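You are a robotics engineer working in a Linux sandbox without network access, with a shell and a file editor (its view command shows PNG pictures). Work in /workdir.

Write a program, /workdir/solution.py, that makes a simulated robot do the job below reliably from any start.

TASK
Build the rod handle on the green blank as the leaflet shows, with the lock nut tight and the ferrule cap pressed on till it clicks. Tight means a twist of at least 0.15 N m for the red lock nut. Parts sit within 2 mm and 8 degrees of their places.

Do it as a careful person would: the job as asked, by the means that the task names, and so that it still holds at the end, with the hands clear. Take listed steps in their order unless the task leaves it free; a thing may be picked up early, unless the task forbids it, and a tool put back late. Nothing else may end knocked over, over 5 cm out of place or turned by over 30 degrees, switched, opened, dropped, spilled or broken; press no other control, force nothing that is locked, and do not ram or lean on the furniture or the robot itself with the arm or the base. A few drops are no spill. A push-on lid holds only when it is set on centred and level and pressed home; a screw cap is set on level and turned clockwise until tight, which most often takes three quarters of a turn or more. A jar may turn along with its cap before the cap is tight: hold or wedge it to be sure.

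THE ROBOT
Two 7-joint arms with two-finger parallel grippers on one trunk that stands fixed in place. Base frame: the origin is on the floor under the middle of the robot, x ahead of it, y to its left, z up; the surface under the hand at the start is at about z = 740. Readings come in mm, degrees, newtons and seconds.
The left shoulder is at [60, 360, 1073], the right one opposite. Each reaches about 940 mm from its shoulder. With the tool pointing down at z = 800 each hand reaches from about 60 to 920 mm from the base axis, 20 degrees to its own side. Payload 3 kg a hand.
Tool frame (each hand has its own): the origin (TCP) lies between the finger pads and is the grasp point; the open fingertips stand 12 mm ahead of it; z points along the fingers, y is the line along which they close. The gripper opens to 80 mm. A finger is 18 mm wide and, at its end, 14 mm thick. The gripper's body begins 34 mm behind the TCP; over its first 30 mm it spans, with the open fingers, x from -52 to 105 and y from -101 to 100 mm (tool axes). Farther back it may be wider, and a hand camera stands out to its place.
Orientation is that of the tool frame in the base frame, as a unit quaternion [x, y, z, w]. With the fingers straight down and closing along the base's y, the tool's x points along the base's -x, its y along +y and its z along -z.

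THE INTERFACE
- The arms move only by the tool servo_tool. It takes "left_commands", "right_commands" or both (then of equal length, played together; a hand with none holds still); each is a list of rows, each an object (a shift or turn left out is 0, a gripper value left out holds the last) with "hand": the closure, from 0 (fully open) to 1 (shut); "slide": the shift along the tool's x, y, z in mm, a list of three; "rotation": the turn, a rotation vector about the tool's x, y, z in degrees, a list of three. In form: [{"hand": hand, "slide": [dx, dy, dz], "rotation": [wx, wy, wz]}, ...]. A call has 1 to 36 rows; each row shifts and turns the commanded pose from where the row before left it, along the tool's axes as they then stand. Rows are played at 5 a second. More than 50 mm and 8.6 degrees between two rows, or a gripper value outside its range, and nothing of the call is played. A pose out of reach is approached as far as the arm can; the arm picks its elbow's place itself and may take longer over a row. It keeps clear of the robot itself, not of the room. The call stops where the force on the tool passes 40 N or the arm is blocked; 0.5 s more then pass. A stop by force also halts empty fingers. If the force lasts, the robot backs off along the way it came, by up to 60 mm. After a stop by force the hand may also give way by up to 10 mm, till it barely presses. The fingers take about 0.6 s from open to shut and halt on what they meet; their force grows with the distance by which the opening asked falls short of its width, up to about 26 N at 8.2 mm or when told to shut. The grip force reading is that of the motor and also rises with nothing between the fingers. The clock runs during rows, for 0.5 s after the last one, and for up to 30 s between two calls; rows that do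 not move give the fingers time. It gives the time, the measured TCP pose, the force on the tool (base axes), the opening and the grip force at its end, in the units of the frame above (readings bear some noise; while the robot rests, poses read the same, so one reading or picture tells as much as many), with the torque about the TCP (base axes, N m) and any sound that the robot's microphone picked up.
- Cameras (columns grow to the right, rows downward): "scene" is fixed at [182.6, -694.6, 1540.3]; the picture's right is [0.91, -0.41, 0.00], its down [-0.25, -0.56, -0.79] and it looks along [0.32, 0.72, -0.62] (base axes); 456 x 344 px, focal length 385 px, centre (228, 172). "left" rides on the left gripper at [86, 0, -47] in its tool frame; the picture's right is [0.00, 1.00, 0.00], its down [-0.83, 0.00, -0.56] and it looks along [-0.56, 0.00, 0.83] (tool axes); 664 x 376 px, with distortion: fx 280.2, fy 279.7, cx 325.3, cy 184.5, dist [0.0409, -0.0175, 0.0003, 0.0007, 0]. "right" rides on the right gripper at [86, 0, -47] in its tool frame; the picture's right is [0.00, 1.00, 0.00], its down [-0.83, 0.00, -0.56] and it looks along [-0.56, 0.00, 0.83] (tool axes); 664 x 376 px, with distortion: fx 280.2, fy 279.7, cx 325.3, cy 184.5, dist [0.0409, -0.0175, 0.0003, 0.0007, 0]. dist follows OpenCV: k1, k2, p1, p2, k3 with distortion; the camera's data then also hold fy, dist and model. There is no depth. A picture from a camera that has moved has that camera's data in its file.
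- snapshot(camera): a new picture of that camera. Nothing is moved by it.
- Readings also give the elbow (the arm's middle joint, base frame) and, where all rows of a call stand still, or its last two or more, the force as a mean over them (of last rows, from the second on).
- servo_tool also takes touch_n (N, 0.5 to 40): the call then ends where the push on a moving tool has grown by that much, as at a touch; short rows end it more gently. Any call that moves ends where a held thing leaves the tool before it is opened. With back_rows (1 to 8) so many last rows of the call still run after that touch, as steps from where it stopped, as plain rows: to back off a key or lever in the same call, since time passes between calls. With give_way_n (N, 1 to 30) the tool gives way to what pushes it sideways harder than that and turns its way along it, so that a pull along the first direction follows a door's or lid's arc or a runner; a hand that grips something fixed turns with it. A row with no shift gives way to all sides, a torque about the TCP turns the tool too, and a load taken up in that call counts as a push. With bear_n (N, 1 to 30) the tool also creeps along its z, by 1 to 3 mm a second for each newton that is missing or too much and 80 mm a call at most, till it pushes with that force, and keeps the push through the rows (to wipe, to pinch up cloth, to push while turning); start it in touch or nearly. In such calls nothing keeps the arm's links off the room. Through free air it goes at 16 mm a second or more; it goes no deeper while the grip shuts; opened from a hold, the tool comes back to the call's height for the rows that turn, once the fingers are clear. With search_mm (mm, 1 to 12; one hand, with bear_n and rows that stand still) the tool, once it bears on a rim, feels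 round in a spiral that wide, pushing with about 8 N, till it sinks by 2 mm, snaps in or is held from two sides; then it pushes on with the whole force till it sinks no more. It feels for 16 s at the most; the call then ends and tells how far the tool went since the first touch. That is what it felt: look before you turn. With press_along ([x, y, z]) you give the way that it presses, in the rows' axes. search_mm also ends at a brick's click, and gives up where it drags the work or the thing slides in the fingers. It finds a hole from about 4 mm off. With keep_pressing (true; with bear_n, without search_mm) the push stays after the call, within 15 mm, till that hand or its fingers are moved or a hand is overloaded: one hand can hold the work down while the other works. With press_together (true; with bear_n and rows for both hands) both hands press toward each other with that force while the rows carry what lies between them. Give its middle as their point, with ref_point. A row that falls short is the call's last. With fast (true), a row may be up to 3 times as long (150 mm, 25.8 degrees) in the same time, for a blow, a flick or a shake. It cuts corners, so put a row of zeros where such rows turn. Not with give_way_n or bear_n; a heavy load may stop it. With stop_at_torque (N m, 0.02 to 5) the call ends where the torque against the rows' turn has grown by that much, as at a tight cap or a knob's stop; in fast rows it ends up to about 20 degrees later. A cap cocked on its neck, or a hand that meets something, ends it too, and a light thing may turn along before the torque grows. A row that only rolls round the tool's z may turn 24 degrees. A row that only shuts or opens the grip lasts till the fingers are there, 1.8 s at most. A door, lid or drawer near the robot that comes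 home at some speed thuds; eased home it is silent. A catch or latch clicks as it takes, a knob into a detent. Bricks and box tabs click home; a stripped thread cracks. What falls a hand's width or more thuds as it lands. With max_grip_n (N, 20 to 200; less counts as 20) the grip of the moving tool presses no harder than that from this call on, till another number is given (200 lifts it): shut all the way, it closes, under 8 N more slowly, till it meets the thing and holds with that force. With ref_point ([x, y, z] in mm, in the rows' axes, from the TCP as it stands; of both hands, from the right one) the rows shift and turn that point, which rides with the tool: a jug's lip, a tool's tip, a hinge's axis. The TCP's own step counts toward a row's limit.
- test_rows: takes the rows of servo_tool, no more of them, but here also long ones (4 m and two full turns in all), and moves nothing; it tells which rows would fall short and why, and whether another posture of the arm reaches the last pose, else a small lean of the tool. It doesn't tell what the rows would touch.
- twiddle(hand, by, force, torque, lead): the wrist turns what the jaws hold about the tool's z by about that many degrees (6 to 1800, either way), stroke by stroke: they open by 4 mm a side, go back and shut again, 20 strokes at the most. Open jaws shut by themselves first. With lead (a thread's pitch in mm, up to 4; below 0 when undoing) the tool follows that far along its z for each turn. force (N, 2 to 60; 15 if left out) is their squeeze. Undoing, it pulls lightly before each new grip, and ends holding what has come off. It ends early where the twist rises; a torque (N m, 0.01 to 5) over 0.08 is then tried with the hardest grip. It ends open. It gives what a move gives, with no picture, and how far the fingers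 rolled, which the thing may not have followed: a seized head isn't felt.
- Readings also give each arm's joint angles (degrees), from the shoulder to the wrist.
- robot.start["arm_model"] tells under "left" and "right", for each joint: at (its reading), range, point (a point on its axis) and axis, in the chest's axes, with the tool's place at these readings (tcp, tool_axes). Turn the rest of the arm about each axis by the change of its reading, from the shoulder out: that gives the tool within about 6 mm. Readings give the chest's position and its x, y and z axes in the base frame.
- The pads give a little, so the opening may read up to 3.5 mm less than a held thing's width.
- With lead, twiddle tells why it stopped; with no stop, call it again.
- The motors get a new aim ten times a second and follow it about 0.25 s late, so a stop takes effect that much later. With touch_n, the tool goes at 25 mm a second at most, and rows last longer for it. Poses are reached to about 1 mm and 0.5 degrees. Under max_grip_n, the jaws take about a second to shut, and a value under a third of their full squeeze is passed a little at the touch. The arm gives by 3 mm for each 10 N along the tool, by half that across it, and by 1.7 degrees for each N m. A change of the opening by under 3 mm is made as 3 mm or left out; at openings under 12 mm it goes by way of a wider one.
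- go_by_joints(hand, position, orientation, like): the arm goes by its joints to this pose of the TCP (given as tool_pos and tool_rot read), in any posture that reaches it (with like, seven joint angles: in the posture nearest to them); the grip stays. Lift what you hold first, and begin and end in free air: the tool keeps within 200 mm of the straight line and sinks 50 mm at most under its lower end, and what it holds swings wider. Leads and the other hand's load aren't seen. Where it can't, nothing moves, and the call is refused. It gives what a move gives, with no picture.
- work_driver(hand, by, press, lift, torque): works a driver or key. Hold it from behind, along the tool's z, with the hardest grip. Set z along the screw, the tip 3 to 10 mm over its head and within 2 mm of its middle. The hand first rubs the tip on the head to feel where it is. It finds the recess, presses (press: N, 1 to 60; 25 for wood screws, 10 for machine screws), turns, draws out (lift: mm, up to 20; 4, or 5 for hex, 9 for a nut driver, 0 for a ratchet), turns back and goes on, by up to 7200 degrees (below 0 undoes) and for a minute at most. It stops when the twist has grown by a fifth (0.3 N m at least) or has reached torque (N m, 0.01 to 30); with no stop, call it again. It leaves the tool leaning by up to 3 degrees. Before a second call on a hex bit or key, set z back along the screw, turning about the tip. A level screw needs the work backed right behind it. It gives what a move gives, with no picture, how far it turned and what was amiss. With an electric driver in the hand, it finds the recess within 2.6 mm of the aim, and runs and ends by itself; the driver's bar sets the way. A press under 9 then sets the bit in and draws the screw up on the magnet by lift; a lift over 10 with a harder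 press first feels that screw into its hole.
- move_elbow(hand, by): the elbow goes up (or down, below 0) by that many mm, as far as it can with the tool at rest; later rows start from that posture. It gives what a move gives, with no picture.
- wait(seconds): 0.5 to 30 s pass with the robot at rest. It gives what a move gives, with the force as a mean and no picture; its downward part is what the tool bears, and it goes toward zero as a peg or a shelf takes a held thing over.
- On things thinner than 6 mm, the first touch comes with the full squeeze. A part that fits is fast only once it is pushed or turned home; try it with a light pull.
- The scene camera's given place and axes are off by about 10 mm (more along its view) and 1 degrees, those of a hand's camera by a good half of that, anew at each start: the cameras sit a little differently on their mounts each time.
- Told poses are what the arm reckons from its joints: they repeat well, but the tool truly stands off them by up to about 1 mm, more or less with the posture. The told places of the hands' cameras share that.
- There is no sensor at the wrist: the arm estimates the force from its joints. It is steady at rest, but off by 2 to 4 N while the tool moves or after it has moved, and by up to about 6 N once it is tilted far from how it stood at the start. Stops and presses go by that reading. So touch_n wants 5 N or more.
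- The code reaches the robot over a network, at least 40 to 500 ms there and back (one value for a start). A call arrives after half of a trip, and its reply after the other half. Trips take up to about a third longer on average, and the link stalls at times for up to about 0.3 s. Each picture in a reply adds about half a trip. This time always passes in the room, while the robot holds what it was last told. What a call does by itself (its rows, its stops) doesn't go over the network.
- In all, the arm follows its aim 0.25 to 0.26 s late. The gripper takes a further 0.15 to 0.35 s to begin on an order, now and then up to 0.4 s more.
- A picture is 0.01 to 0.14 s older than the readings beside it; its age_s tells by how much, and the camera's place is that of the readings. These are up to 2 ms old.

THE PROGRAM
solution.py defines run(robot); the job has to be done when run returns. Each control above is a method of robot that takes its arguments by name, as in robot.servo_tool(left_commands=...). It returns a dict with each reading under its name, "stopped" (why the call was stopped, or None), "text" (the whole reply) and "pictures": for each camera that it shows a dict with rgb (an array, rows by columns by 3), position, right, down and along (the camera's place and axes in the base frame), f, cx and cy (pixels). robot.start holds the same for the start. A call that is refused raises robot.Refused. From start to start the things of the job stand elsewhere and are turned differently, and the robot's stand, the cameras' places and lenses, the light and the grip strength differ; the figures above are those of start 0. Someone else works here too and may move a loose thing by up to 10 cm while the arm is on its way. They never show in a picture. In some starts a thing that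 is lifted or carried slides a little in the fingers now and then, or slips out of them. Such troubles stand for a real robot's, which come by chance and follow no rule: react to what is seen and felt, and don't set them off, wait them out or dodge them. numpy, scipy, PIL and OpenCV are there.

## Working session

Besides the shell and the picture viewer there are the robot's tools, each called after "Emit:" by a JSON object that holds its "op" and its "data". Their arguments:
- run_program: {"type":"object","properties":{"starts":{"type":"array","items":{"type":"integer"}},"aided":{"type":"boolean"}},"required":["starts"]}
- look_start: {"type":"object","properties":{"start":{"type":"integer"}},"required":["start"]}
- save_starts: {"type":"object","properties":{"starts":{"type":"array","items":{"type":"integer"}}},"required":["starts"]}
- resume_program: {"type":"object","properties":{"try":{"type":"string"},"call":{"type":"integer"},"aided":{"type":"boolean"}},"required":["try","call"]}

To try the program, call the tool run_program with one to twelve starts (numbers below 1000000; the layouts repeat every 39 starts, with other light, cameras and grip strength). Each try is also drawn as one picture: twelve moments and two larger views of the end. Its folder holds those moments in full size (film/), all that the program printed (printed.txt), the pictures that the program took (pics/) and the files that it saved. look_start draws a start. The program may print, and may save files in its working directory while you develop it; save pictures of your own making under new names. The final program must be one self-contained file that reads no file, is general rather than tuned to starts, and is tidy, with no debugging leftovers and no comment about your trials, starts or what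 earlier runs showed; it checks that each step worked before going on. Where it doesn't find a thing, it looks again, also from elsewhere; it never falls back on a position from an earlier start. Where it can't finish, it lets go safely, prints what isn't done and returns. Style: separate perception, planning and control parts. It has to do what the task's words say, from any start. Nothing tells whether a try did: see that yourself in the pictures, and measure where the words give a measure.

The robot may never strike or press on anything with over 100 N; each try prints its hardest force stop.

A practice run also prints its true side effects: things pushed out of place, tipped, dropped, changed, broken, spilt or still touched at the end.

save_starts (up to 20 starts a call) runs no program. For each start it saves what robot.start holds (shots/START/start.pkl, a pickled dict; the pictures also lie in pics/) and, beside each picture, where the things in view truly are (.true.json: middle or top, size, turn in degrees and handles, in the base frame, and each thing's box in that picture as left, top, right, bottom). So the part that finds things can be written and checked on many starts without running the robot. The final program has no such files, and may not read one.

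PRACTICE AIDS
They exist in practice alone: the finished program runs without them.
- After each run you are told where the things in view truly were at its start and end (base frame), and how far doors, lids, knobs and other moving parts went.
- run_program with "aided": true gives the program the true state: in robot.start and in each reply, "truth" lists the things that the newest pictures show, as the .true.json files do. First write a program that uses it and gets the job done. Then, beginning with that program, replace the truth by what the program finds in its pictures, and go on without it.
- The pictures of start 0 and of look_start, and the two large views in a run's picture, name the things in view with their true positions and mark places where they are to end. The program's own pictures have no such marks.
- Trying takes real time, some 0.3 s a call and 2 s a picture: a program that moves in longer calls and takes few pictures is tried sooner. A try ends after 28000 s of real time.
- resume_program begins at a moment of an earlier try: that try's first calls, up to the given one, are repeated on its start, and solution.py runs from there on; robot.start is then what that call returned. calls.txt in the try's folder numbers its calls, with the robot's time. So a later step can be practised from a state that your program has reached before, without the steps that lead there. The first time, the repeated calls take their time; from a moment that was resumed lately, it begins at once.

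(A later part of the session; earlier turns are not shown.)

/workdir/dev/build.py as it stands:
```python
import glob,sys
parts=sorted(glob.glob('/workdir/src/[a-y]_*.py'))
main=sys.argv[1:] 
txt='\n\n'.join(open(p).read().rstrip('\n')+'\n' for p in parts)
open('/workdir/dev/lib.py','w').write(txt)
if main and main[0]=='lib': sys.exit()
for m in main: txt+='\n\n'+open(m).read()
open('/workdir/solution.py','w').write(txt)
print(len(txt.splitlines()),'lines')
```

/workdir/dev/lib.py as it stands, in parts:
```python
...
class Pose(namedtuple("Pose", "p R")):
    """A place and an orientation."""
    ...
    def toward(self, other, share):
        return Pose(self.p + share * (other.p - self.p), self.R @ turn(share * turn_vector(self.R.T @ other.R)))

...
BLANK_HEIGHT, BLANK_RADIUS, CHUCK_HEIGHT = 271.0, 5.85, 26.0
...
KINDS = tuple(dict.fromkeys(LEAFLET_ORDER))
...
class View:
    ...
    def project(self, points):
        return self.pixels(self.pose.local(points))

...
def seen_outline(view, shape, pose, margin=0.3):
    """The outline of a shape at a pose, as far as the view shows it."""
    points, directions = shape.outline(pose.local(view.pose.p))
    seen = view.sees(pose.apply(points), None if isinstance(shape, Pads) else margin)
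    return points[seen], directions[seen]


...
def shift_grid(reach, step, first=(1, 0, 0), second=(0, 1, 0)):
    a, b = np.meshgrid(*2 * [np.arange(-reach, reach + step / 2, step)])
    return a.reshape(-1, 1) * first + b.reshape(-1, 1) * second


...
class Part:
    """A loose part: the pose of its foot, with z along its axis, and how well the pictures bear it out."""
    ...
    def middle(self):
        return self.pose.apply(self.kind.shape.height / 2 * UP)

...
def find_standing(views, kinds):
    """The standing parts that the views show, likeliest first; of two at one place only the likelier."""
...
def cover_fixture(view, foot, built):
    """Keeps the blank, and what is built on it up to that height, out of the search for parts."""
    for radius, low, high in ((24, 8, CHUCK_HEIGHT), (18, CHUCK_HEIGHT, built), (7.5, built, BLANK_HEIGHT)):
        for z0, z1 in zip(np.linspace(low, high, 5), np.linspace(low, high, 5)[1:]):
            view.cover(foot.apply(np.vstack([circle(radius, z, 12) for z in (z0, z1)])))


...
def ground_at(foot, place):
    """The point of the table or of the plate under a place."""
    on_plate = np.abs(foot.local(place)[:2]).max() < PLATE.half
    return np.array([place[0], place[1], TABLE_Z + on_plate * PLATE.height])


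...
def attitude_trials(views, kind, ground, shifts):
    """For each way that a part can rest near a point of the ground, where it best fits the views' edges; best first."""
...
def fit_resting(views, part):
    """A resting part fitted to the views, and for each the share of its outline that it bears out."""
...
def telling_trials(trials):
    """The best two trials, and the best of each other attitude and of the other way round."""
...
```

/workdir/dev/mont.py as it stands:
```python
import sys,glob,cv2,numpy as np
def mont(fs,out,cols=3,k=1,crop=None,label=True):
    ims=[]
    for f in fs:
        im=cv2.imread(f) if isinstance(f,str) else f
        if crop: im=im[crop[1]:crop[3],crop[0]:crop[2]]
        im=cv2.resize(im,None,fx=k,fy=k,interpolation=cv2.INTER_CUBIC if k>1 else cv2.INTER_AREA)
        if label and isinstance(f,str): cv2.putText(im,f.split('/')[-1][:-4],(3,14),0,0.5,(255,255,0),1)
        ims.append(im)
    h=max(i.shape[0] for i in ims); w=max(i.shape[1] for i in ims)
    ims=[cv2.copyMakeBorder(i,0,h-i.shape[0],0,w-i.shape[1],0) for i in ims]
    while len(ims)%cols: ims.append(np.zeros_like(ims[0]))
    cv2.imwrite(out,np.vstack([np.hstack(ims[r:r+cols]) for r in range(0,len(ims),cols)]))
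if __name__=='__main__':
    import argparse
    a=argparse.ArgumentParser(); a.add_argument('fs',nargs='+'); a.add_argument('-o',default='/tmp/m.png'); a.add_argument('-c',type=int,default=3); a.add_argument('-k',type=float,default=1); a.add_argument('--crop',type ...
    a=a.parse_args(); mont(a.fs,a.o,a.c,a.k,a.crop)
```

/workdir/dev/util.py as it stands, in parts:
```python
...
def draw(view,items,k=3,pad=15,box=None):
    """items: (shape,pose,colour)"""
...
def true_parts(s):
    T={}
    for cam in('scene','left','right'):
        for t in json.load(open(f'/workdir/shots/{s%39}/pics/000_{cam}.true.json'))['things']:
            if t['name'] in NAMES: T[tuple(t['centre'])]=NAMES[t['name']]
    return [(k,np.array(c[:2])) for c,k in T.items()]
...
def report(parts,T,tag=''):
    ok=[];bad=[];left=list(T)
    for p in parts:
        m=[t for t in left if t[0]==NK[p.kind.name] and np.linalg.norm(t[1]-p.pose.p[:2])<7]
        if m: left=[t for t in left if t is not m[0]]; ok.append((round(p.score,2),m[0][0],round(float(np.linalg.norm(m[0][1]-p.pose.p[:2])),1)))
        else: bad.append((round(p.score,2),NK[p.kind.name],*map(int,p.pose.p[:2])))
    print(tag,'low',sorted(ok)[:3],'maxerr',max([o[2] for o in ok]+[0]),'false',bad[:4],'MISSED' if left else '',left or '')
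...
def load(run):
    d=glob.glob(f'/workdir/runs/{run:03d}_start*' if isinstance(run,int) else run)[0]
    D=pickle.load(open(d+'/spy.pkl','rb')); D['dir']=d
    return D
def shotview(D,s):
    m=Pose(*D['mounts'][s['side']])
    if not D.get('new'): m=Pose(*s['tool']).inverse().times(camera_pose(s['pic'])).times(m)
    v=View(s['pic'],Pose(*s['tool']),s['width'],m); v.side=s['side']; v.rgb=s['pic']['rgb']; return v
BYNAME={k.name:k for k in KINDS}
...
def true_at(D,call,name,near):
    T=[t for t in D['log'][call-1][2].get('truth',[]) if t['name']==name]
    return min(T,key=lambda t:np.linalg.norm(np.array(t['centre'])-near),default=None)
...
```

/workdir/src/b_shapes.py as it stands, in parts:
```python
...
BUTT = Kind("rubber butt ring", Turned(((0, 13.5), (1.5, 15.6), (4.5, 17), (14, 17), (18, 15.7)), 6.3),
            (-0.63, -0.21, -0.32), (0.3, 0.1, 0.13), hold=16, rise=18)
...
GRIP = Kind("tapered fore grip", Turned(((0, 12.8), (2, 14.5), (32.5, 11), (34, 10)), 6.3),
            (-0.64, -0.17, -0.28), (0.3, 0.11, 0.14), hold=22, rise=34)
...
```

```bash
cd /workdir; cat dev/util.py; cat dev/fall.py; cat dev/w_drop.py; ls runs | tr '\n' ' '; du -sh runs; df -h /workdir | tail -1
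```

```text
import sys,pickle,glob,json,time
sys.path.insert(0,'/workdir/dev')
from lib import *
from mont import mont
np.set_printoptions(precision=2,suppress=True,linewidth=200)
def toolpose(r,side): return Pose(np.array(r[side+'_tool_pos'],float),Rotation.from_quat(r[side+'_tool_rot']).as_matrix())
AS_TOLD=Pose(np.zeros(3),np.eye(3))
def mkview(side,r,pic,mount=AS_TOLD):
    v=View(pic,toolpose(r,side),r[side+'_width'],toolpose(r,side).inverse().times(camera_pose(pic)).times(mount)); v.side=side; v.rgb=pic['rgb']; return v
def truth(start):
    d={}
    T=json.load(open(f'/workdir/shots/{start%39}/pics/000_scene.true.json'))['things']
    return T
def draw(view,items,k=3,pad=15,box=None):
    """items: (shape,pose,colour)"""
    P=[view.project(pose.apply(seen_outline(view,sh,pose)[0])) for sh,pose,c in items]
    allp=np.vstack(P)
    if box is None:
        if len(allp)==0: return np.zeros((10,10,3),np.uint8)
        x0,y0=np.maximum(allp.min(0)-pad,0).astype(int); x1,y1=np.minimum(allp.max(0)+pad,view.size).astype(int)
    else: x0,y0,x1,y1=box
    im=cv2.resize(np.ascontiguousarray(view.rgb[y0:y1,x0:x1,::-1]),None,fx=k,fy=k,interpolation=cv2.INTER_CUBIC)
    for p,(sh,pose,c) in zip(P,items):
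        for u in p: cv2.circle(im,tuple(np.round(((u-[x0,y0]+0.5)*k-0.5)*16).astype(int)),12,c,-1,cv2.LINE_AA,4)
    return im
def mkviews(items,mount=AS_TOLD):
    """items: (side,reply,pic) of one side; uses a constant camera-in-tool"""
    vs=[mkview(*i,mount) for i in items]
    L=[v.tool.inverse().times(v.told) for v in vs]
    C=Pose(np.mean([l.p for l in L],0),Rotation.from_matrix([l.R for l in L]).mean().as_matrix())
    for v in vs: v.tool=v.told.times(C.inverse())
    return vs
NAMES={'rubber butt ring':'butt','pale cork ring':'pale','dark cork ring':'dark','gold trim ring':'trim','reel seat':'seat','sliding hood':'hood','tapered fore grip':'grip','winding check':'check','red lock nut':'nut','yellow ferrule cap':'cap'}
def calibrated(run,s):
    st,shots,log=pickle.load(open(f'/workdir/runs/0{run}_start{s}/survey.pkl','rb')); C=pickle.load(open('/workdir/dev/cal.pkl','rb')); out=[]
    for sd in('left','right'):
        vs=mkviews([(side,r,pic) for tag,side,r,pic in shots if side==sd],C[s,sd][0]); out.append(vs)
    return out,C[s,'left'][1],st
def true_parts(s):
    T={}
    for cam in('scene','left','right'):
        for t in json.load(open(f'/workdir/shots/{s%39}/pics/000_{cam}.true.json'))['things']:
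            if t['name'] in NAMES: T[tuple(t['centre'])]=NAMES[t['name']]
    return [(k,np.array(c[:2])) for c,k in T.items()]
CALRUNS=((13,0),(13,1),(14,2),(14,3),(14,4),(14,5),(14,8),(14,11))
KN=dict(zip('butt pale dark trim seat hood nut grip check cap'.split(),KINDS)); NK={v.name:k for k,v in KN.items()}
def report(parts,T,tag=''):
    ok=[];bad=[];left=list(T)
    for p in parts:
        m=[t for t in left if t[0]==NK[p.kind.name] and np.linalg.norm(t[1]-p.pose.p[:2])<7]
        if m: left=[t for t in left if t is not m[0]]; ok.append((round(p.score,2),m[0][0],round(float(np.linalg.norm(m[0][1]-p.pose.p[:2])),1)))
        else: bad.append((round(p.score,2),NK[p.kind.name],*map(int,p.pose.p[:2])))
    print(tag,'low',sorted(ok)[:3],'maxerr',max([o[2] for o in ok]+[0]),'false',bad[:4],'MISSED' if left else '',left or '')
class FakeRobot:
    def __init__(s,st): s.start=st
def fake_arms(st):
    arms=Bench(FakeRobot(st)).arms
    for a in arms: a.joints=a.parked_joints
    return arms
def layout(s):
    st=pickle.load(open(f'/workdir/shots/{s}/start.pkl','rb'))
    foot,bd=pickle.load(open('/workdir/dev/layouts.pkl','rb'))[s]
    vs=[mkview(sd,st,st['pictures'][sd]) for sd in('left','right')]
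    plate,score=max((find_plate(v) for v in vs),key=lambda r:r[1])
    if score>0.45: foot=Pose(plate.p*[1,1,0]+740*UP,plate.R)
    full=np.zeros((len(MAP_X),len(MAP_Y)),bool); o=int((-720-MAP_Y[0])/2); full[:bd.shape[0],o:o+bd.shape[1]]=bd
    room=Room(foot,full); room.parts=[Part(KN[k],standing(*c,740),1) for k,c in true_parts(s)]
    return room,fake_arms(st)
def yawtilt(R):
    z=R[:,2]; yaw=np.degrees(np.arctan2(-R[0,1],R[1,1])); return round(yaw),round(np.degrees(np.arctan2(-(z@turn([0,0,yaw])[:,0]),-z[2])))
def load(run):
    d=glob.glob(f'/workdir/runs/{run:03d}_start*' if isinstance(run,int) else run)[0]
    D=pickle.load(open(d+'/spy.pkl','rb')); D['dir']=d
    return D
def shotview(D,s):
    m=Pose(*D['mounts'][s['side']])
    if not D.get('new'): m=Pose(*s['tool']).inverse().times(camera_pose(s['pic'])).times(m)
    v=View(s['pic'],Pose(*s['tool']),s['width'],m); v.side=s['side']; v.rgb=s['pic']['rgb']; return v
BYNAME={k.name:k for k in KINDS}
def track(D,name,a,b):
    last=None
    for i in range(a,min(b,len(D['log']))):
        n,k,r=D['log'][i]
        T=[(t['centre'],t['tilt']) for t in r.get('truth',[]) if name in t['name']]
        if T!=last or r.get('stopped') or r.get('heard'): print(i+1,n,r.get('time_s'),T,(r.get('stopped') or '')[:90],r.get('heard') or '')
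        last=T
def true_at(D,call,name,near):
    T=[t for t in D['log'][call-1][2].get('truth',[]) if t['name']==name]
    return min(T,key=lambda t:np.linalg.norm(np.array(t['centre'])-near),default=None)
def cycles(D):
    """groups of shots: pick_up looks followed by thread looks"""
    out=[]
    for s in D['shots']:
        if s['tag'] not in('pick_up','thread'): continue
        if s['tag']=='pick_up' and (not out or out[-1][-1]['tag']=='thread' or s['line']<=out[-1][-1]['line']): out.append([])
        out[-1].append(s)
    return out
from util import *
import lib
def scene(st,nst=4,run='023'):
    D=load(f'/workdir/runs/{run}_start{st}')
    S=[s for s in D['shots'] if s['tag']=='survey']
    foot=Pose(*D['feet']['left']).toward(Pose(*D['feet']['right']),0.5)
    bd=find_backdrop([shotview(D,s) for s in S[:4]],foot)
    vs=[shotview(D,s) for s in S[-16:][:4*nst]]
    for v in vs: cover_fixture(v,foot,CHUCK_HEIGHT)
    return D,vs,foot,bd
def desc(p): return '%s(%d,%d) %d/%d %.2f'%(NK[p.kind.name],*p.middle[:2],p.attitude,np.degrees(np.arctan2(p.pose.R[1,2],p.pose.R[0,2])) if p.attitude==90 else 0,p.score)
if __name__=='__main__':
  lib.FALLEN_SCORE=0.2
  for st in map(int,sys.argv[2:]):
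    D,vs,foot,bd=scene(st,int(sys.argv[1])); t=time.time()
    parts=find_standing(vs,KINDS); kept=[p for k in KINDS for p in [q for q in parts if q.kind is k][:LEAFLET_ORDER.count(k)]]
    print(st,'standing',[desc(p) for p in kept],'surplus',[desc(p) for p in parts if p not in kept],round(time.time()-t))
    allp=list(kept)
    for k in KINDS:
        if sum(p.kind is k for p in kept)<LEAFLET_ORDER.count(k):
            t=time.time(); F=find_fallen(vs,k,kept,foot,bd); G=[]
            for f in F:
                if not any(overlap(f,g) for g in G): G.append(f)
            print('    ',[desc(p) for p in F[:3]],'others',[desc(p) for p in G[1:3]],round(time.time()-t)); allp+=F[:1]
    ims=[draw(v,[(p.kind.shape,p.pose,(0,255,0) if p in kept else (255,255,0)) for p in allp],2,box=(0,0,664,376)) for v in vs[:2]]
    cv2.imwrite(f'/tmp/s{st}.png',np.hstack(ims))
def truth_now(job):
    return [t for t in job.arms[0].reply.get('truth',[])]
def drop(job,kind,rng,height,tilts):
    tr=plan_transfer(job.arms,job.room,kind)
    if not tr or tr.attitude is not None: return
    job.pick_up(tr.part,tr.routes); arm=job.hold.arm
    for _ in range(6):
        spot=np.array([rng.uniform(470,680),arm.sign*rng.uniform(120,430),TABLE_Z+height])
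        tilt=rng.uniform(*tilts)
        routes=plan_routes(arm,job.room,job.room.columns(),[Way([Pose(spot,tool_axes(y,tilt))],rng.uniform(0,3)) for y in YAWS],50.0,70.0)
        routes=[r for r in routes if r.leeway>25]
        if routes:
            job.bench.enter(routes,opening=0.0); break
    job.let_go(); arm.leave()
def close_looks(job,rng):
    seen={}
    for n,k,r in job.log[-30:]:
        pass
def work(job):
    rng=np.random.default_rng(int(abs(job.arms[0].pose.p).sum()*10))
    job.bench.take_stock(job.to_do,job.bench.set_up())
    for kind in (PALE,DARK,HOOD,NUT,TRIM,CHECK,BUTT,CAP,GRIP,SEAT):
        try: drop(job,kind,rng,rng.uniform(85,130),(70,100) if kind.shape.reversible else (60,135))
        except Mishap as m: note('MISHAP',m); job.hold=None; job.bench.park()
    job.bench.park(); job.spy.wait(seconds=10)
    things={}
    for st in SURVEYS:
        job.bench.survey(st)
    for n,k,r in job.log[-32:]:
        for t in r.get('truth',[]): things[t['name'],round(t['centre'][0]/15),round(t['centre'][1]/15)]=t
    job.room.parts=[Part({k.name:k for k in KINDS}[t['name']],standing(*t['centre'][:2],TABLE_Z)) for t in things.values() if t['name']!='leaflet' and t['centre'][2]>700]
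    note([(t['name'][-9:],t['centre'],t['tilt'],t['yaw']) for t in things.values() if t['tilt']>5])
    for t in things.values():
        if t['name']=='leaflet' or t['centre'][2]<700 or (t['tilt']<5 and 'cork' in t['name']): continue
        c=np.array(t['centre']); 
        for rep in range(2):
            ways=[Way([Pose(np.array([c[0],c[1],TABLE_Z+(120 if t['size'][2]>60 else 76)]),tool_axes(y,tl))],rng.uniform(0,3)) for y in YAWS for tl in ((0,),(-20,20,40))[rep]]
            routes=cheapest_first(r for a in job.arms for r in plan_routes(a,job.room,job.room.columns(),ways,46.0) if r.leeway>20)
            if routes:
                arm=job.bench.enter(routes).arm; place=standing(*c); arm.look()
    job.bench.park()
003_start0 004_start0 005_start0 006_start0 007_start0 008_start0 009_start0 010_start0 011_start0 012_start0 012_start1 012_start2 013_start0 013_start1 014_start11 014_start2 014_start3 014_start4 014_start5 014_start8 015_start4 016_start0 017_start0 018_start1 018_start2 018_start3 018_start4 018_start5 018_start7 019_start11 019_start5 020_start10 020_start11 020_start12 020_start13 020_start14 020_start3 020_start5 020_start6 020_start8 020_start9 021_start17 021_start21 021_start26 021_start32 021_start36 021_start9 022_start26 023_start40 023_start43 023_start50 023_start57 023_start62 023_start69 3.1G	runs
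/dev/vda        252G  4.8G   77G   6% /
```

```bash
cd /workdir; python3 dev/build.py lib; cat > dev/stand.py <<'E'
from util import *
import lib
lib.PART_SCORE=0.25
for d in sys.argv[1:]:
    D=load(d); st=int(d.split('start')[1])
    S=[s for s in D['shots'] if s['tag']=='survey'][:4]
    foot=Pose(*D['feet']['left']).toward(Pose(*D['feet']['right']),0.5)
    vs=[shotview(D,s) for s in S]
    for v in vs: cover_fixture(v,foot,CHUCK_HEIGHT)
    report(find_standing(vs,KINDS),true_parts(st),d[5:])
E
(dev/py dev/stand.py runs/020* > /tmp/a.txt &  dev/py dev/stand.py runs/021* runs/023* > /tmp/b.txt; wait); cat /tmp/a.txt /tmp/b.txt
```

```text
020_start10 low [(0.57, 'cap', 0.9), (0.62, 'check', 1.7), (0.67, 'seat', 1.2)] maxerr 1.7 false []  
020_start11 low [(0.4, 'cap', 5.4), (0.62, 'check', 1.8), (0.64, 'seat', 0.9)] maxerr 5.4 false []  
020_start12 low [(0.61, 'seat', 2.0), (0.66, 'cap', 1.1), (0.67, 'grip', 0.7)] maxerr 2.5 false []  
020_start13 low [(0.54, 'cap', 2.4), (0.57, 'check', 2.0), (0.61, 'seat', 1.5)] maxerr 2.4 false []  
020_start14 low [(0.43, 'trim', 1.4), (0.5, 'seat', 2.2), (0.64, 'check', 0.8)] maxerr 2.2 false []  
020_start3 low [(0.55, 'seat', 1.3), (0.59, 'cap', 0.8), (0.59, 'grip', 1.7)] maxerr 2.1 false []  
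020_start5 low [(0.52, 'dark', 2.1), (0.6, 'check', 2.8), (0.67, 'seat', 0.5)] maxerr 2.8 false []  
020_start6 low [(0.57, 'check', 1.2), (0.63, 'seat', 0.3), (0.68, 'grip', 0.7)] maxerr 1.3 false []  
020_start8 low [(0.5, 'cap', 2.3), (0.63, 'check', 0.9), (0.64, 'seat', 1.0)] maxerr 2.3 false []  
020_start9 low [(0.6, 'check', 0.8), (0.63, 'seat', 1.5), (0.65, 'cap', 1.2)] maxerr 2.3 false []  
021_start17 low [(0.25, 'trim', 0.3), (0.38, 'cap', 0.7), (0.56, 'check', 1.0)] maxerr 1.0 false []  
021_start21 low [(0.59, 'seat', 0.4), (0.6, 'check', 1.9), (0.67, 'cap', 0.7)] maxerr 1.9 false [(0.76, 'grip', 389, -340)]  
021_start26 low [(0.63, 'seat', 0.5), (0.64, 'cap', 0.6), (0.68, 'nut', 0.5)] maxerr 1.3 false []  
021_start32 low [(0.5, 'check', 3.0), (0.57, 'pale', 1.2), (0.6, 'seat', 1.2)] maxerr 3.0 false [(0.34, 'dark', 848, 292)] MISSED [('pale', array([853., 318.]))]
021_start36 low [(0.66, 'cap', 0.6), (0.68, 'seat', 0.3), (0.69, 'check', 0.6)] maxerr 0.9 false []  
021_start9 low [(0.56, 'check', 0.7), (0.65, 'seat', 0.2), (0.68, 'cap', 0.5)] maxerr 1.3 false []  
023_start40 low [(0.52, 'seat', 0.8), (0.63, 'cap', 0.9), (0.66, 'check', 1.1)] maxerr 1.1 false []  
023_start43 low [(0.61, 'cap', 0.9), (0.61, 'check', 1.6), (0.66, 'seat', 0.2)] maxerr 1.6 false []  
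023_start50 low [(0.59, 'hood', 0.6), (0.61, 'check', 1.4), (0.62, 'seat', 0.2)] maxerr 1.4 false [(0.25, 'grip', 294, -200)]  
023_start57 low [(0.62, 'cap', 0.8), (0.66, 'check', 1.0), (0.7, 'seat', 0.2)] maxerr 1.3 false []  
023_start62 low [(0.52, 'check', 2.0), (0.61, 'cap', 1.4), (0.63, 'trim', 0.5)] maxerr 2.0 false []  
023_start69 low [(0.59, 'check', 1.0), (0.61, 'seat', 2.1), (0.63, 'grip', 1.2)] maxerr 2.1 false []  
```

```bash
cd /workdir; cat > dev/close.py <<'E'
from util import *
# attitude search on regular picks
for d in sys.argv[1:]:
    D=load(d); st=int(d.split('start')[1])
    foot=Pose(*D['feet']['left']).toward(Pose(*D['feet']['right']),0.5)
    out=[]; t=time.time()
    for s in D['shots']:
        if s['tag']!='pick_up': continue
        v=shotview(D,s); second='seen' in s['loc']
        name,pose=s['loc']['seen' if second else 'part']; part=Part(BYNAME[name],Pose(*pose))
        T=true_at(D,s['call']-1,name,part.middle); gone=T is None or np.linalg.norm(np.array(T['centre'])[:2]-part.middle[:2])>15
        if second:
            f=fit_resting([v],part)[0]; out.append(('again',NK[name],gone,round(f.score,2),round(float(np.linalg.norm(f.middle-part.middle)),1)))
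        else:
            ground=ground_at(foot,part.middle)
            fits=[fit_resting([v],tr)[0] for tr in telling_trials(attitude_trials([v],part.kind,ground,shift_grid(7,1.0)))]
            up=max(f.score for f in fits if f.attitude==0); ot=max((f.score,f.attitude) for f in fits if f.attitude!=0)
            out.append(('first',NK[name],gone,round(up,2),round(ot[0],2),ot[1]))
    F=[o[1:] for o in out if o[0]=='first']; A=[o[1:] for o in out if o[0]=='again']
    print(d[5:],'t',round(time.time()-t),'margin',sorted([f for f in F if not f[1]],key=lambda f:f[2]-f[3])[:3],'low',sorted([f for f in F if not f[1]],key=lambda f:f[2])[:1],'gone',[f for f in F if f[1]],'| again low',sorted([a for a in A if not a[1]],key=lambda a:a[2])[:2],'gone',[a for a in A if a[1]])
E
(dev/py dev/close.py runs/020* > /tmp/a.txt 2>&1 &  dev/py dev/close.py runs/021* runs/023* > /tmp/b.txt 2>&1; wait); cat /tmp/a.txt /tmp/b.txt | sed 's/False, //g'
```

```text
020_start10 t 2 margin [('butt', np.False_, 0.63, 0.74, 180), ('check', np.False_, 0.61, 0.44, 180), ('grip', np.False_, 0.54, 0.31, 90)] low [('grip', np.False_, 0.54, 0.31, 90)] gone [] | again low [('pale', np.False_, 0.24, 0.3), ('pale', np.False_, 0.25, 0.2)] gone []
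020_start11 t 2 margin [('butt', np.False_, 0.58, 0.61, 180), ('check', np.False_, 0.7, 0.52, 180), ('cap', np.False_, 0.7, 0.5, 90)] low [('butt', np.False_, 0.58, 0.61, 180)] gone [] | again low [('cap', np.False_, 0.18, 0.5), ('hood', np.False_, 0.26, 0.6)] gone []
020_start12 t 2 margin [('butt', np.False_, 0.58, 0.61, 180), ('check', np.False_, 0.69, 0.49, 180), ('cap', np.False_, 0.71, 0.49, 90)] low [('butt', np.False_, 0.58, 0.61, 180)] gone [] | again low [('check', np.False_, 0.27, 0.6), ('butt', np.False_, 0.43, 0.9)] gone [('dark', np.True_, 0.04, 0.2), ('dark', np.True_, 0.13, 0.3)]
020_start13 t 2 margin [('butt', np.False_, 0.56, 0.64, 180), ('grip', np.False_, 0.64, 0.41, 90), ('cap', np.False_, 0.77, 0.47, 90)] low [('butt', np.False_, 0.56, 0.64, 180)] gone [('butt', np.True_, 0.12, 0.18, 90), ('check', True, 0.63, 0.56, 180)] | again low [('pale', np.False_, 0.42, 1.6), ('butt', np.False_, 0.46, 0.2)] gone []
020_start14 t 2 margin [('butt', np.False_, 0.69, 0.59, 180), ('butt', np.False_, 0.68, 0.58, 180), ('check', np.False_, 0.62, 0.41, 180)] low [('pale', np.False_, 0.57, 0.33, 90)] gone [] | again low [('pale', np.False_, 0.2, 1.1), ('pale', np.False_, 0.21, 0.4)] gone []
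020_start3 t 1 margin [('butt', np.False_, 0.55, 0.63, 180), ('pale', np.False_, 0.71, 0.32, 90), ('pale', np.False_, 0.7, 0.3, 90)] low [('butt', np.False_, 0.55, 0.63, 180)] gone [('pale', np.True_, 0.03, 0.06, 90)] | again low [('butt', np.False_, 0.47, 0.2), ('butt', np.False_, 0.48, 0.9)] gone []
020_start5 t 2 margin [('butt', np.False_, 0.45, 0.57, 180), ('check', np.False_, 0.67, 0.55, 180), ('grip', np.False_, 0.61, 0.4, 90)] low [('butt', np.False_, 0.45, 0.57, 180)] gone [('grip', np.True_, 0.04, 0.05, 90)] | again low [('butt', np.False_, 0.22, 0.9), ('hood', np.False_, 0.29, 0.1)] gone []
020_start6 t 2 margin [('butt', np.False_, 0.5, 0.6, 180), ('check', np.False_, 0.76, 0.69, 180), ('grip', np.False_, 0.63, 0.46, 90)] low [('butt', np.False_, 0.5, 0.6, 180)] gone [] | again low [('butt', np.False_, 0.17, 0.3), ('grip', np.False_, 0.28, 0.6)] gone []
020_start8 t 2 margin [('butt', np.False_, 0.5, 0.53, 180)] low [('butt', np.False_, 0.5, 0.53, 180)] gone [('pale', True, 0.66, 0.24, 90), ('dark', True, 0.73, 0.29, 90), ('pale', True, 0.71, 0.3, 90), ('pale', True, 0.66, 0.27, 90), ('dark', True, 0.06, 0.07, 90), ('dark', True, 0.6, 0.3, 90), ('pale', True, 0.69, 0.25, 90), ('trim', True, 0.67, 0.31, 90), ('seat', True, 0.65, 0.27, 180), ('hood', True, 0.65, 0.33, 90), ('nut', True, 0.7, 0.32, 90), ('grip', True, 0.47, 0.51, 90), ('check', True, 0.58, 0.44, 180), ('cap', True, 0.74, 0.57, 90)] | again low [('butt', np.False_, 0.37, 0.6), ('butt', np.False_, 0.4, 1.3)] gone [('pale', True, 0.56, 1.1), ('pale', True, 0.28, 1.0), ('dark', True, 0.65, 0.1), ('dark', True, 0.6, 0.2), ('pale', True, 0.48, 0.4), ('pale', True, 0.49, 1.1), ('pale', True, 0.54, 0.4), ('pale', True, 0.55, 0.7), ('dark', True, 0.49, 0.2), ('dark', True, 0.5, 1.1), ('pale', True, 0.61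, 0.5), ('pale', True, 0.5, 1.3), ('trim', True, 0.52, 0.6), ('trim', True, 0.51, 0.4), ('seat', True, 0.63, 0.3), ('seat', True, 0.49, 0.3), ('hood', True, 0.49, 1.0), ('hood', True, 0.32, 0.9), ('nut', True, 0.57, 0.5), ('nut', True, 0.46, 0.8), ('grip', True, 0.46, 0.6), ('grip', True, 0.51, 0.9), ('check', True, 0.51, 0.5), ('check', True, 0.48, 0.4), ('cap', True, 0.68, 0.7), ('cap', True, 0.47, 1.5)]
020_start9 t 1 margin [('butt', np.False_, 0.6, 0.64, 180), ('dark', np.False_, 0.69, 0.39, 90), ('pale', np.False_, 0.69, 0.33, 90)] low [('butt', np.False_, 0.6, 0.64, 180)] gone [] | again low [('butt', np.False_, 0.41, 0.8), ('butt', np.False_, 0.48, 0.1)] gone [('dark', np.True_, 0.07, 0.1), ('dark', np.True_, 0.18, 0.1)]
021_start17 t 2 margin [('pale', np.False_, 0.27, 0.55, 90), ('pale', np.False_, 0.33, 0.49, 90), ('pale', np.False_, 0.31, 0.39, 90)] low [('pale', np.False_, 0.27, 0.55, 90)] gone [('butt', np.True_, 0.03, 0.04, 90)] | again low [('pale', np.False_, 0.07, 0.4), ('pale', np.False_, 0.07, 0.5)] gone []
021_start21 t 2 margin [('butt', np.False_, 0.73, 0.64, 180), ('check', np.False_, 0.74, 0.53, 180), ('cap', np.False_, 0.64, 0.43, 90)] low [('cap', np.False_, 0.64, 0.43, 90)] gone [('pale', np.True_, 0.03, 0.05, 90)] | again low [('pale', np.False_, 0.47, 0.5), ('trim', np.False_, 0.51, 0.2)] gone []
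021_start26 t 2 margin [('butt', np.False_, 0.59, 0.63, 180), ('cap', np.False_, 0.58, 0.37, 90), ('check', np.False_, 0.61, 0.39, 180)] low [('cap', np.False_, 0.58, 0.37, 90)] gone [] | again low [('pale', np.False_, 0.41, 1.6), ('butt', np.False_, 0.45, 0.6)] gone []
021_start32 t 2 margin [('butt', np.False_, 0.55, 0.61, 180), ('check', np.False_, 0.7, 0.71, 180), ('pale', np.False_, 0.59, 0.31, 90)] low [('butt', np.False_, 0.55, 0.61, 180)] gone [] | again low [('butt', np.False_, 0.52, 0.1), ('trim', np.False_, 0.57, 0.3)] gone []
021_start36 t 2 margin [('butt', np.False_, 0.57, 0.54, 180), ('grip', np.False_, 0.62, 0.46, 90), ('check', np.False_, 0.64, 0.48, 180)] low [('butt', np.False_, 0.57, 0.54, 180)] gone [] | again low [('butt', np.False_, 0.51, 0.1), ('trim', np.False_, 0.51, 0.5)] gone []
021_start9 t 2 margin [('butt', np.False_, 0.65, 0.64, 180), ('check', np.False_, 0.68, 0.52, 180), ('cap', np.False_, 0.77, 0.49, 180)] low [('grip', np.False_, 0.63, 0.34, 90)] gone [] | again low [('butt', np.False_, 0.43, 0.9), ('trim', np.False_, 0.56, 0.5)] gone []
023_start40 t 1 margin [('butt', np.False_, 0.58, 0.59, 180), ('trim', np.False_, 0.47, 0.4, 90), ('check', np.False_, 0.65, 0.44, 180)] low [('trim', np.False_, 0.47, 0.4, 90)] gone [] | again low [('trim', np.False_, 0.39, 0.2), ('butt', np.False_, 0.45, 0.7)] gone []
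023_start43 t 1 margin [('pale', np.False_, 0.57, 0.26, 90), ('dark', np.False_, 0.71, 0.32, 90)] low [('pale', np.False_, 0.57, 0.26, 90)] gone [('hood', True, 0.71, 0.31, 90), ('nut', True, 0.89, 0.31, 90), ('trim', True, 0.7, 0.41, 90), ('check', True, 0.71, 0.52, 180), ('butt', True, 0.6, 0.75, 180), ('cap', True, 0.76, 0.55, 90), ('grip', True, 0.72, 0.43, 90), ('seat', True, 0.69, 0.22, 90)] | again low [('pale', np.False_, 0.52, 0.5), ('dark', np.False_, 0.73, 0.4)] gone [('hood', True, 0.62, 0.5), ('nut', True, 0.84, 0.1), ('trim', True, 0.49, 0.4), ('check', True, 0.59, 0.1), ('butt', True, 0.6, 0.1), ('cap', True, 0.79, 0.3), ('grip', True, 0.71, 0.2), ('seat', True, 0.7, 0.3)]
023_start50 t 1 margin [('dark', np.False_, 0.7, 0.33, 90), ('pale', np.False_, 0.71, 0.31, 90), ('hood', np.False_, 0.75, 0.29, 90)] low [('dark', np.False_, 0.7, 0.33, 90)] gone [('trim', True, 0.69, 0.32, 90), ('check', True, 0.65, 0.45, 180), ('butt', True, 0.63, 0.56, 180), ('cap', True, 0.59, 0.4, 90), ('grip', True, 0.67, 0.46, 90), ('seat', True, 0.67, 0.31, 180)] | again low [('pale', np.False_, 0.59, 0.1), ('dark', np.False_, 0.68, 0.1)] gone [('trim', True, 0.62, 0.5), ('check', True, 0.61, 0.3), ('butt', True, 0.57, 0.1), ('cap', True, 0.63, 0.3), ('grip', True, 0.66, 0.2), ('seat', True, 0.67, 0.5)]
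023_start57 t 1 margin [('butt', np.False_, 0.57, 0.56, 180), ('check', np.False_, 0.65, 0.45, 180), ('grip', np.False_, 0.65, 0.45, 90)] low [('butt', np.False_, 0.57, 0.56, 180)] gone [] | again low [('butt', np.False_, 0.46, 0.4), ('check', np.False_, 0.51, 0.5)] gone []
023_start62 t 1 margin [('pale', np.False_, 0.68, 0.32, 90)] low [('pale', np.False_, 0.68, 0.32, 90)] gone [('dark', True, 0.64, 0.33, 90), ('hood', True, 0.67, 0.28, 90), ('nut', True, 0.85, 0.29, 90), ('trim', True, 0.61, 0.24, 90), ('check', True, 0.7, 0.47, 180), ('butt', True, 0.5, 0.6, 180), ('cap', True, 0.76, 0.5, 90), ('grip', True, 0.65, 0.39, 90), ('seat', True, 0.69, 0.28, 180)] | again low [('pale', np.False_, 0.51, 0.3)] gone [('dark', True, 0.48, 0.2), ('hood', True, 0.67, 0.1), ('nut', True, 0.71, 0.2), ('trim', True, 0.57, 1.1), ('check', True, 0.61, 0.5), ('butt', True, 0.34, 0.6), ('cap', True, 0.72, 0.3), ('grip', True, 0.64, 0.2), ('seat', True, 0.63, 0.2)]
023_start69 t 1 margin [('cap', np.False_, 0.63, 0.57, 90), ('check', np.False_, 0.57, 0.47, 180), ('butt', np.False_, 0.65, 0.55, 180)] low [('check', np.False_, 0.57, 0.47, 180)] gone [('grip', np.True_, 0.16, 0.23, 90)] | again low [('trim', np.False_, 0.56, 0.3), ('check', np.False_, 0.56, 0.6)] gone []
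```

```bash
cd /workdir; cat > dev/butt.py <<'E'
from util import *
ims=[]
for d in ('runs/020_start10','runs/020_start5','runs/021_start32','runs/021_start21','runs/023_start43','runs/023_start62'):
    D=load(d); foot=Pose(*D['feet']['left'])
    s=[s for s in D['shots'] if s['tag']=='pick_up' and s['loc']['part'][0]==BUTT.name and 'seen' not in s['loc']][-1]
    v=shotview(D,s); part=Part(BUTT,Pose(*s['loc']['part'][1]))
    fits=[fit_resting([v],tr)[0] for tr in telling_trials(attitude_trials([v],BUTT,ground_at(foot,part.middle),shift_grid(7,1.0)))]
    up=max((f for f in fits if f.attitude==0),key=lambda f:f.score); dn=max((f for f in fits if f.attitude==180),key=lambda f:f.score)
    c=v.project(up.middle).astype(int); box=(c[0]-55,c[1]-55,c[0]+55,c[1]+55)
    v.rgb=(255*(np.asarray(v.rgb)/255.)**0.5).astype(np.uint8)
    ims.append(np.vstack([draw(v,[],3,box=box) if 0 else cv2.resize(np.ascontiguousarray(v.rgb[box[1]:box[3],box[0]:box[2],::-1]),None,fx=3,fy=3,interpolation=cv2.INTER_CUBIC),draw(v,[(BUTT.shape,up.pose,(0,255,0))],3,box=box),draw(v,[(BUTT.shape,dn.pose,(0,0,255))],3,box=box)]))
cv2.imwrite('/tmp/m.png',np.hstack(ims))
E
dev/py dev/butt.py; grep -h "butt" runs/023_start*/notes.txt | cut -c1-600 | head
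```

```text
[106] rubber butt ring right cost 0.6 leeway 24 (15, 0) seen [-0.1  0.1  0. ] 0.58
[108] rubber butt ring right cost 5.5 leeway 17 (145, 48) seen [-1.1  0.8  0. ] 0.60
[107] rubber butt ring right cost 2.2 leeway 19 (120, 0) seen [-0.1  0.7  0. ] 0.62
[111] rubber butt ring right cost 1.4 leeway 24 (90, 0) seen [-0.3  0.5  0. ] 0.57
[109] rubber butt ring left cost 0.2 leeway 61 (0, 0) seen [ 0.  -0.8  0. ] 0.50
[107] rubber butt ring right cost 0.4 leeway 30 (45, 0) seen [-0.9 -0.2  0. ] 0.65
[178] [('butt ring', [563.0, -287.0, 757.0], 90, 60.0), ('cork ring', [585.0, -401.0, 756.0], 90, -45.0), ('cork ring', [629.0, -348.0, 746.0], 180, -129.0), ('reel seat', [649.0, -292.0, 752.0], 94, -127.0), ('ding hood', [477.0, -406.0, 754.0], 90, 165.0), ('ing check', [512.0, -323.0, 744.0], 180, 13.0), ('rrule cap', [593.0, -222.0, 757.0], 90, 67.0)]
```

View /tmp/m.png

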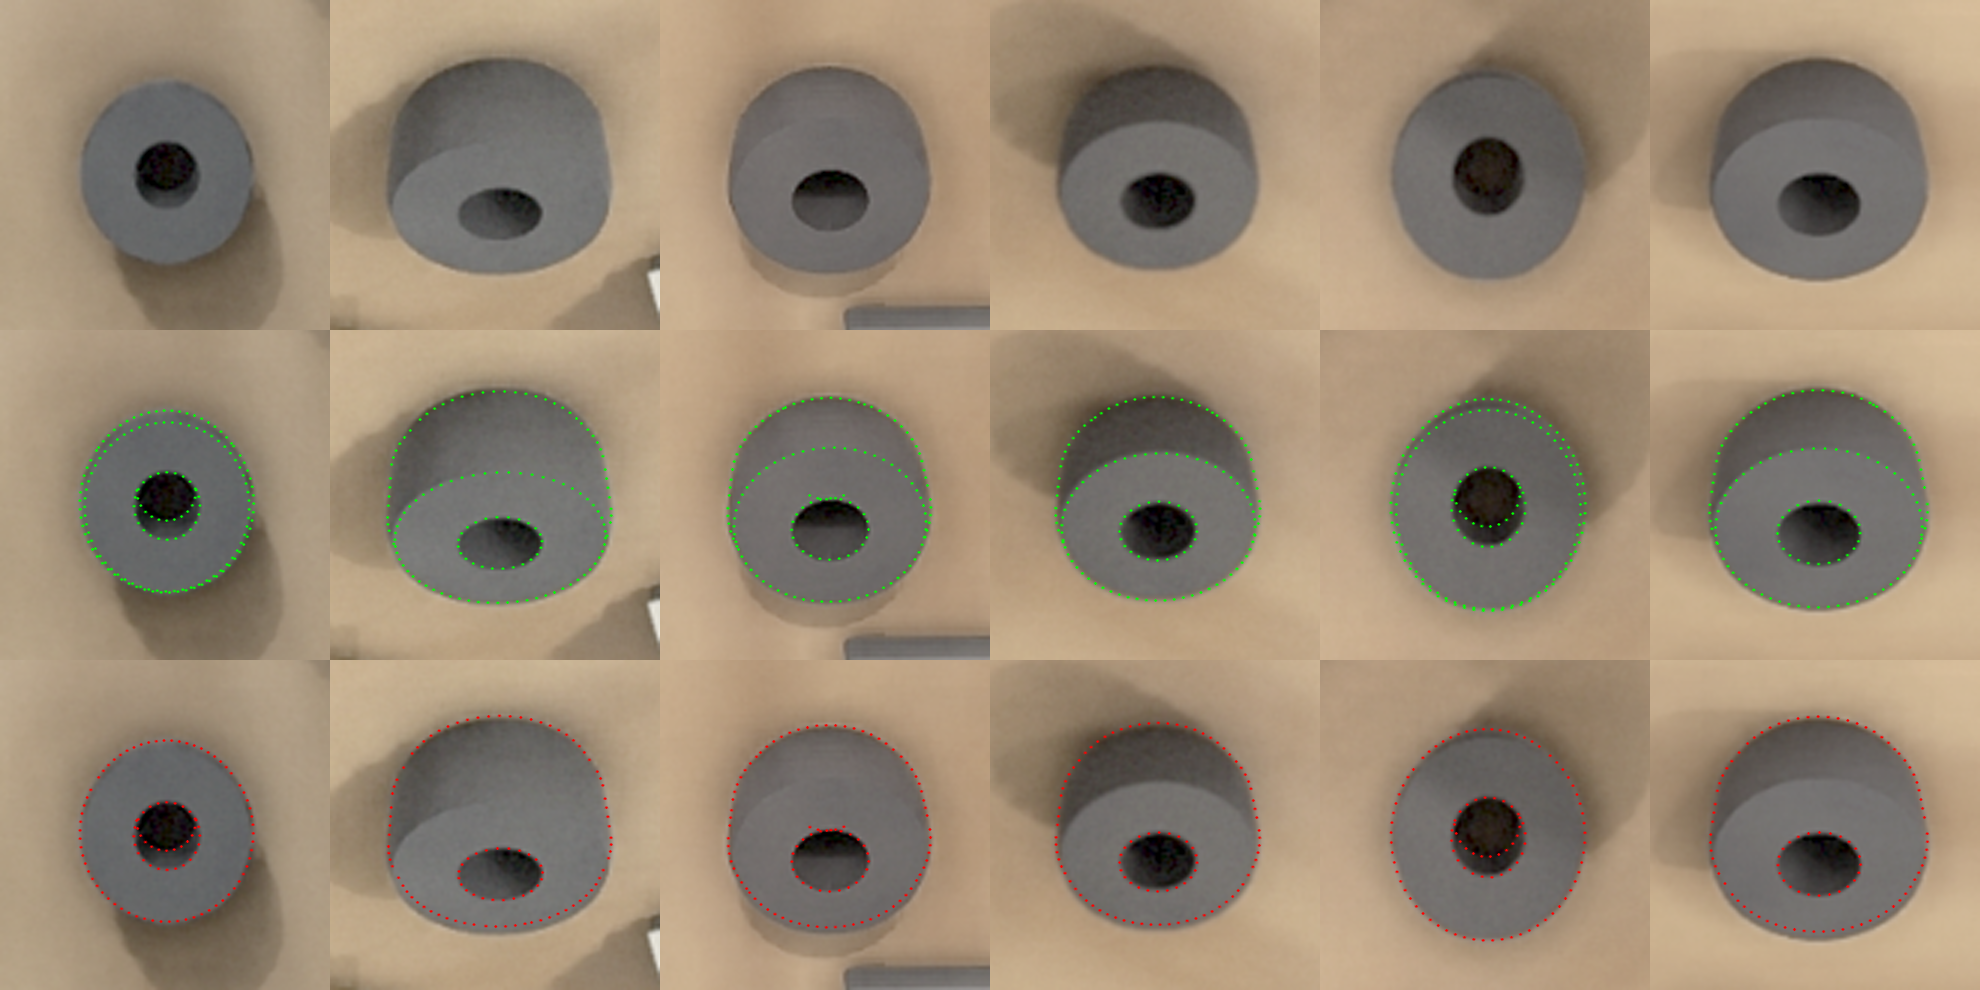

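```bash
cd /workdir; cat > dev/slips.py <<'E'
from util import *
for d in sorted(glob.glob('runs/0[12]*')):
    try: D=load(d)
    except Exception as e: continue
    out=[]
    for i,(n,k,r) in enumerate(D['log']):
        if 'left the tool' in (r.get('stopped') or ''):
            s=[s for s in D['shots'] if s['call']<=i and s['tag'] in('pick_up','pick')]
            loc=s[-1]['loc'] if s else {}
            side='left' if 'left_commands' in k or k.get('hand')=='left' else 'right'
            out.append((i+1,n,r['time_s'],str(loc.get('kind') or loc.get('part',[''])[0])[:14],round(r[side+'_tool_pos'][2])))
    if out: print(d,out)
E
dev/py dev/slips.py
```

```text
runs/018_start7 [(32, 'servo_tool', 67.5, 'rubber butt ri', 1093)]
runs/020_start14 [(32, 'servo_tool', 58.8, 'rubber butt ri', 955), (190, 'servo_tool', 296.2, 'pale cork ring', 867)]
runs/020_start6 [(127, 'servo_tool', 203.6, 'pale cork ring', 876), (262, 'go_by_joints', 414.4, 'sliding hood', 1099)]
runs/023_start57 [(131, 'servo_tool', 299.2, 'yellow ferrule', 1092)]
```

```bash
cd /workdir; cat > dev/close2.py <<'E'
from util import *
rows=[]
def alts(v,kind,foot,mid):
    fits=[fit_resting([v],tr)[0] for tr in telling_trials(attitude_trials([v],kind,ground_at(foot,mid),shift_grid(7,1.0)))]
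    return [(f.attitude,np.degrees(np.arctan2(f.pose.R[1,2],f.pose.R[0,2])),f.score,len(seen_outline(v,kind.shape,f.pose)[0])) for f in fits]
for d in sorted(glob.glob('runs/02[013]*')):
    D=load(d); foot=Pose(*D['feet']['left']).toward(Pose(*D['feet']['right']),0.5)
    for s in D['shots']:
        if s['tag']=='pick_up' and 'seen' not in s['loc']:
            name,pose=s['loc']['part']; part=Part(BYNAME[name],Pose(*pose)); v=shotview(D,s)
            A=alts(v,part.kind,foot,part.middle)
            if max(a[2] for a in A)>0.3: rows.append((d[5:],NK[name],0,0,A))
        if s['tag']=='work' and 'place' in s['loc']:
            c=s['loc']['place'][0]; v=shotview(D,s)
            TT=[t for n,k,r in D['log'][:s['call']] for t in r.get('truth',[]) if t['name'] in BYNAME and np.linalg.norm(np.array(t['centre'])-c)<6]
            if not TT: continue
            T=TT[-1]; rows.append((d[5:],NK[T['name']],T['tilt'],T['yaw'],alts(v,BYNAME[T['name']],foot,np.array(T['centre']))))
pickle.dump(rows,open('/tmp/rows.pkl','wb'))
E
dev/py dev/close2.py; cat > /tmp/ev.py <<'E'
from util import *
rows=pickle.load(open('/tmp/rows.pkl','rb'))
for e in (0,0.5,1):
    M=[]
    for d,k,t,y,A in rows:
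        if t==0 and 'start17' not in d:
            m=lambda a:a[2]*a[3]**e
            M.append((round(max(m(a) for a in A if a[0]==0)/max(m(a) for a in A if a[0]!=0),2),k,d[4:]))
    print(e,sorted(M)[:9])
for d,k,t,y,A in rows:
    if t>0: print(d[4:],k,t,y,[(a[0],round(a[1]) if a[0]==90 else '',round(a[2],2),a[3]) for a in sorted(A,key=lambda a:-a[2]*a[3]**.5)[:4]])
E
dev/py /tmp/ev.py
```

```text
0 [(0.78, 'butt', 'start5'), (0.81, 'butt', 'start43'), (0.84, 'butt', 'start10'), (0.84, 'butt', 'start6'), (0.84, 'butt', 'start62'), (0.87, 'butt', 'start13'), (0.87, 'butt', 'start3'), (0.92, 'butt', 'start32'), (0.92, 'grip', 'start8')]
0.5 [(0.84, 'grip', 'start8'), (0.91, 'butt', 'start5'), (0.98, 'butt', 'start6'), (0.98, 'butt', 'start62'), (1.01, 'butt', 'start3'), (1.02, 'butt', 'start13'), (1.02, 'butt', 'start43'), (1.06, 'butt', 'start32'), (1.06, 'check', 'start32')]
1 [(0.76, 'grip', 'start8'), (1.05, 'butt', 'start5'), (1.09, 'grip', 'start36'), (1.1, 'cap', 'start69'), (1.12, 'grip', 'start6'), (1.14, 'butt', 'start6'), (1.14, 'butt', 'start62'), (1.14, 'check', 'start32'), (1.14, 'trim', 'start40')]
start40 pale 90 -150.0 [(90, 120, 0.69, 131), (90, 119, 0.66, 131), (90, -1, 0.22, 148), (0, '', 0.19, 128)]
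start40 pale 90 -150.0 [(90, 120, 0.73, 147), (90, 130, 0.41, 147), (0, '', 0.26, 127), (90, 27, 0.21, 128)]
start40 trim 90 75.0 [(90, 167, 0.61, 131), (90, -6, 0.35, 127), (90, 106, 0.29, 131), (0, '', 0.21, 119)]
start40 seat 94 34.0 [(90, 180, 0.07, 254), (90, 91, 0.06, 226), (90, -75, 0.05, 215), (0, '', 0.05, 210)]
start40 seat 94 34.0 [(90, -76, 0.06, 240), (90, 89, 0.06, 239), (180, '', 0.07, 194), (90, -165, 0.06, 244)]
start40 grip 96 75.0 [(90, 165, 0.54, 143), (90, 179, 0.37, 141), (90, 3, 0.29, 156), (90, 102, 0.26, 154)]
start40 grip 96 75.0 [(90, 164, 0.57, 156), (90, 44, 0.27, 155), (90, -15, 0.3, 109), (90, -91, 0.28, 124)]
start40 nut 90 77.0 [(90, 168, 0.72, 143), (90, -12, 0.71, 141), (90, 58, 0.29, 146), (0, '', 0.26, 140)]
start40 nut 90 77.0 [(90, 167, 0.72, 146), (90, -13, 0.72, 146), (0, '', 0.32, 140), (90, 154, 0.31, 146)]
start40 seat 94 -95.0 [(90, -2, 0.37, 230), (90, 167, 0.27, 258), (90, -14, 0.25, 231), (90, -89, 0.2, 225)]
start40 seat 94 -95.0 [(90, -3, 0.43, 234), (90, 165, 0.26, 263), (90, -13, 0.25, 234), (0, '', 0.22, 185)]
start69 butt 90 60.0 [(90, 150, 0.65, 127), (90, -30, 0.6, 98), (0, '', 0.23, 131), (90, 60, 0.26, 96)]
start69 butt 90 60.0 [(90, 150, 0.83, 72), (90, -29, 0.72, 74), (180, '', 0.28, 96), (90, 64, 0.27, 97)]
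start69 dark 90 -45.0 [(90, 45, 0.73, 126), (90, 44, 0.7, 123), (0, '', 0.38, 129), (90, 166, 0.32, 141)]
start69 dark 90 -45.0 [(90, 45, 0.76, 152), (90, 57, 0.32, 150), (90, 120, 0.29, 145), (0, '', 0.24, 127)]
start69 pale 180 -129.0 [(0, '', 0.66, 128), (90, 49, 0.34, 128), (90, 100, 0.28, 143), (90, 167, 0.25, 149)]
start69 pale 180 -129.0 [(0, '', 0.65, 127), (90, 61, 0.28, 149), (90, 119, 0.25, 145), (90, 0, 0.23, 152)]
start69 seat 94 -127.0 [(90, -35, 0.66, 216), (90, -44, 0.33, 226), (90, 133, 0.33, 226), (90, -103, 0.27, 258)]
start69 seat 94 -127.0 [(90, -29, 0.37, 239), (90, -44, 0.3, 239), (90, 136, 0.29, 238), (90, 74, 0.26, 231)]
start69 hood 90 165.0 [(90, 73, 0.48, 144), (90, 149, 0.31, 141), (90, 63, 0.26, 141), (90, -2, 0.25, 141)]
start69 hood 90 165.0 [(90, 74, 0.59, 139), (0, '', 0.28, 139), (90, 163, 0.27, 145), (90, 2, 0.21, 106)]
start69 check 180 13.0 [(180, '', 0.69, 98), (90, -33, 0.4, 103), (90, 150, 0.38, 110), (0, '', 0.36, 115)]
start69 check 180 13.0 [(180, '', 0.68, 100), (0, '', 0.38, 116), (90, 2, 0.32, 106), (90, -57, 0.32, 103)]
```

```bash
cd /workdir; cat > /tmp/g8.py <<'E'
from util import *
D=load('runs/020_start8'); foot=Pose(*D['feet']['left']); ims=[]
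for s in D['shots']:
    if s['tag']=='pick_up' and s['loc']['part'][0]==GRIP.name and 'seen' not in s['loc']:
        v=shotview(D,s); part=Part(GRIP,Pose(*s['loc']['part'][1]))
        fits=[fit_resting([v],tr)[0] for tr in telling_trials(attitude_trials([v],GRIP,ground_at(foot,part.middle),shift_grid(7,1.0)))]
        up=max((f for f in fits if f.attitude==0),key=lambda f:f.score); dn=max((f for f in fits if f.attitude!=0),key=lambda f:f.score)
        c=v.project(up.middle).astype(int); box=(c[0]-70,c[1]-70,c[0]+70,c[1]+70)
        ims+=[draw(v,[(GRIP.shape,up.pose,(0,255,0))],3,box=box),draw(v,[(GRIP.shape,dn.pose,(0,0,255))],3,box=box)]
cv2.imwrite('/tmp/m.png',np.hstack(ims))
E
dev/py /tmp/g8.py
```

```text
(no output)
```

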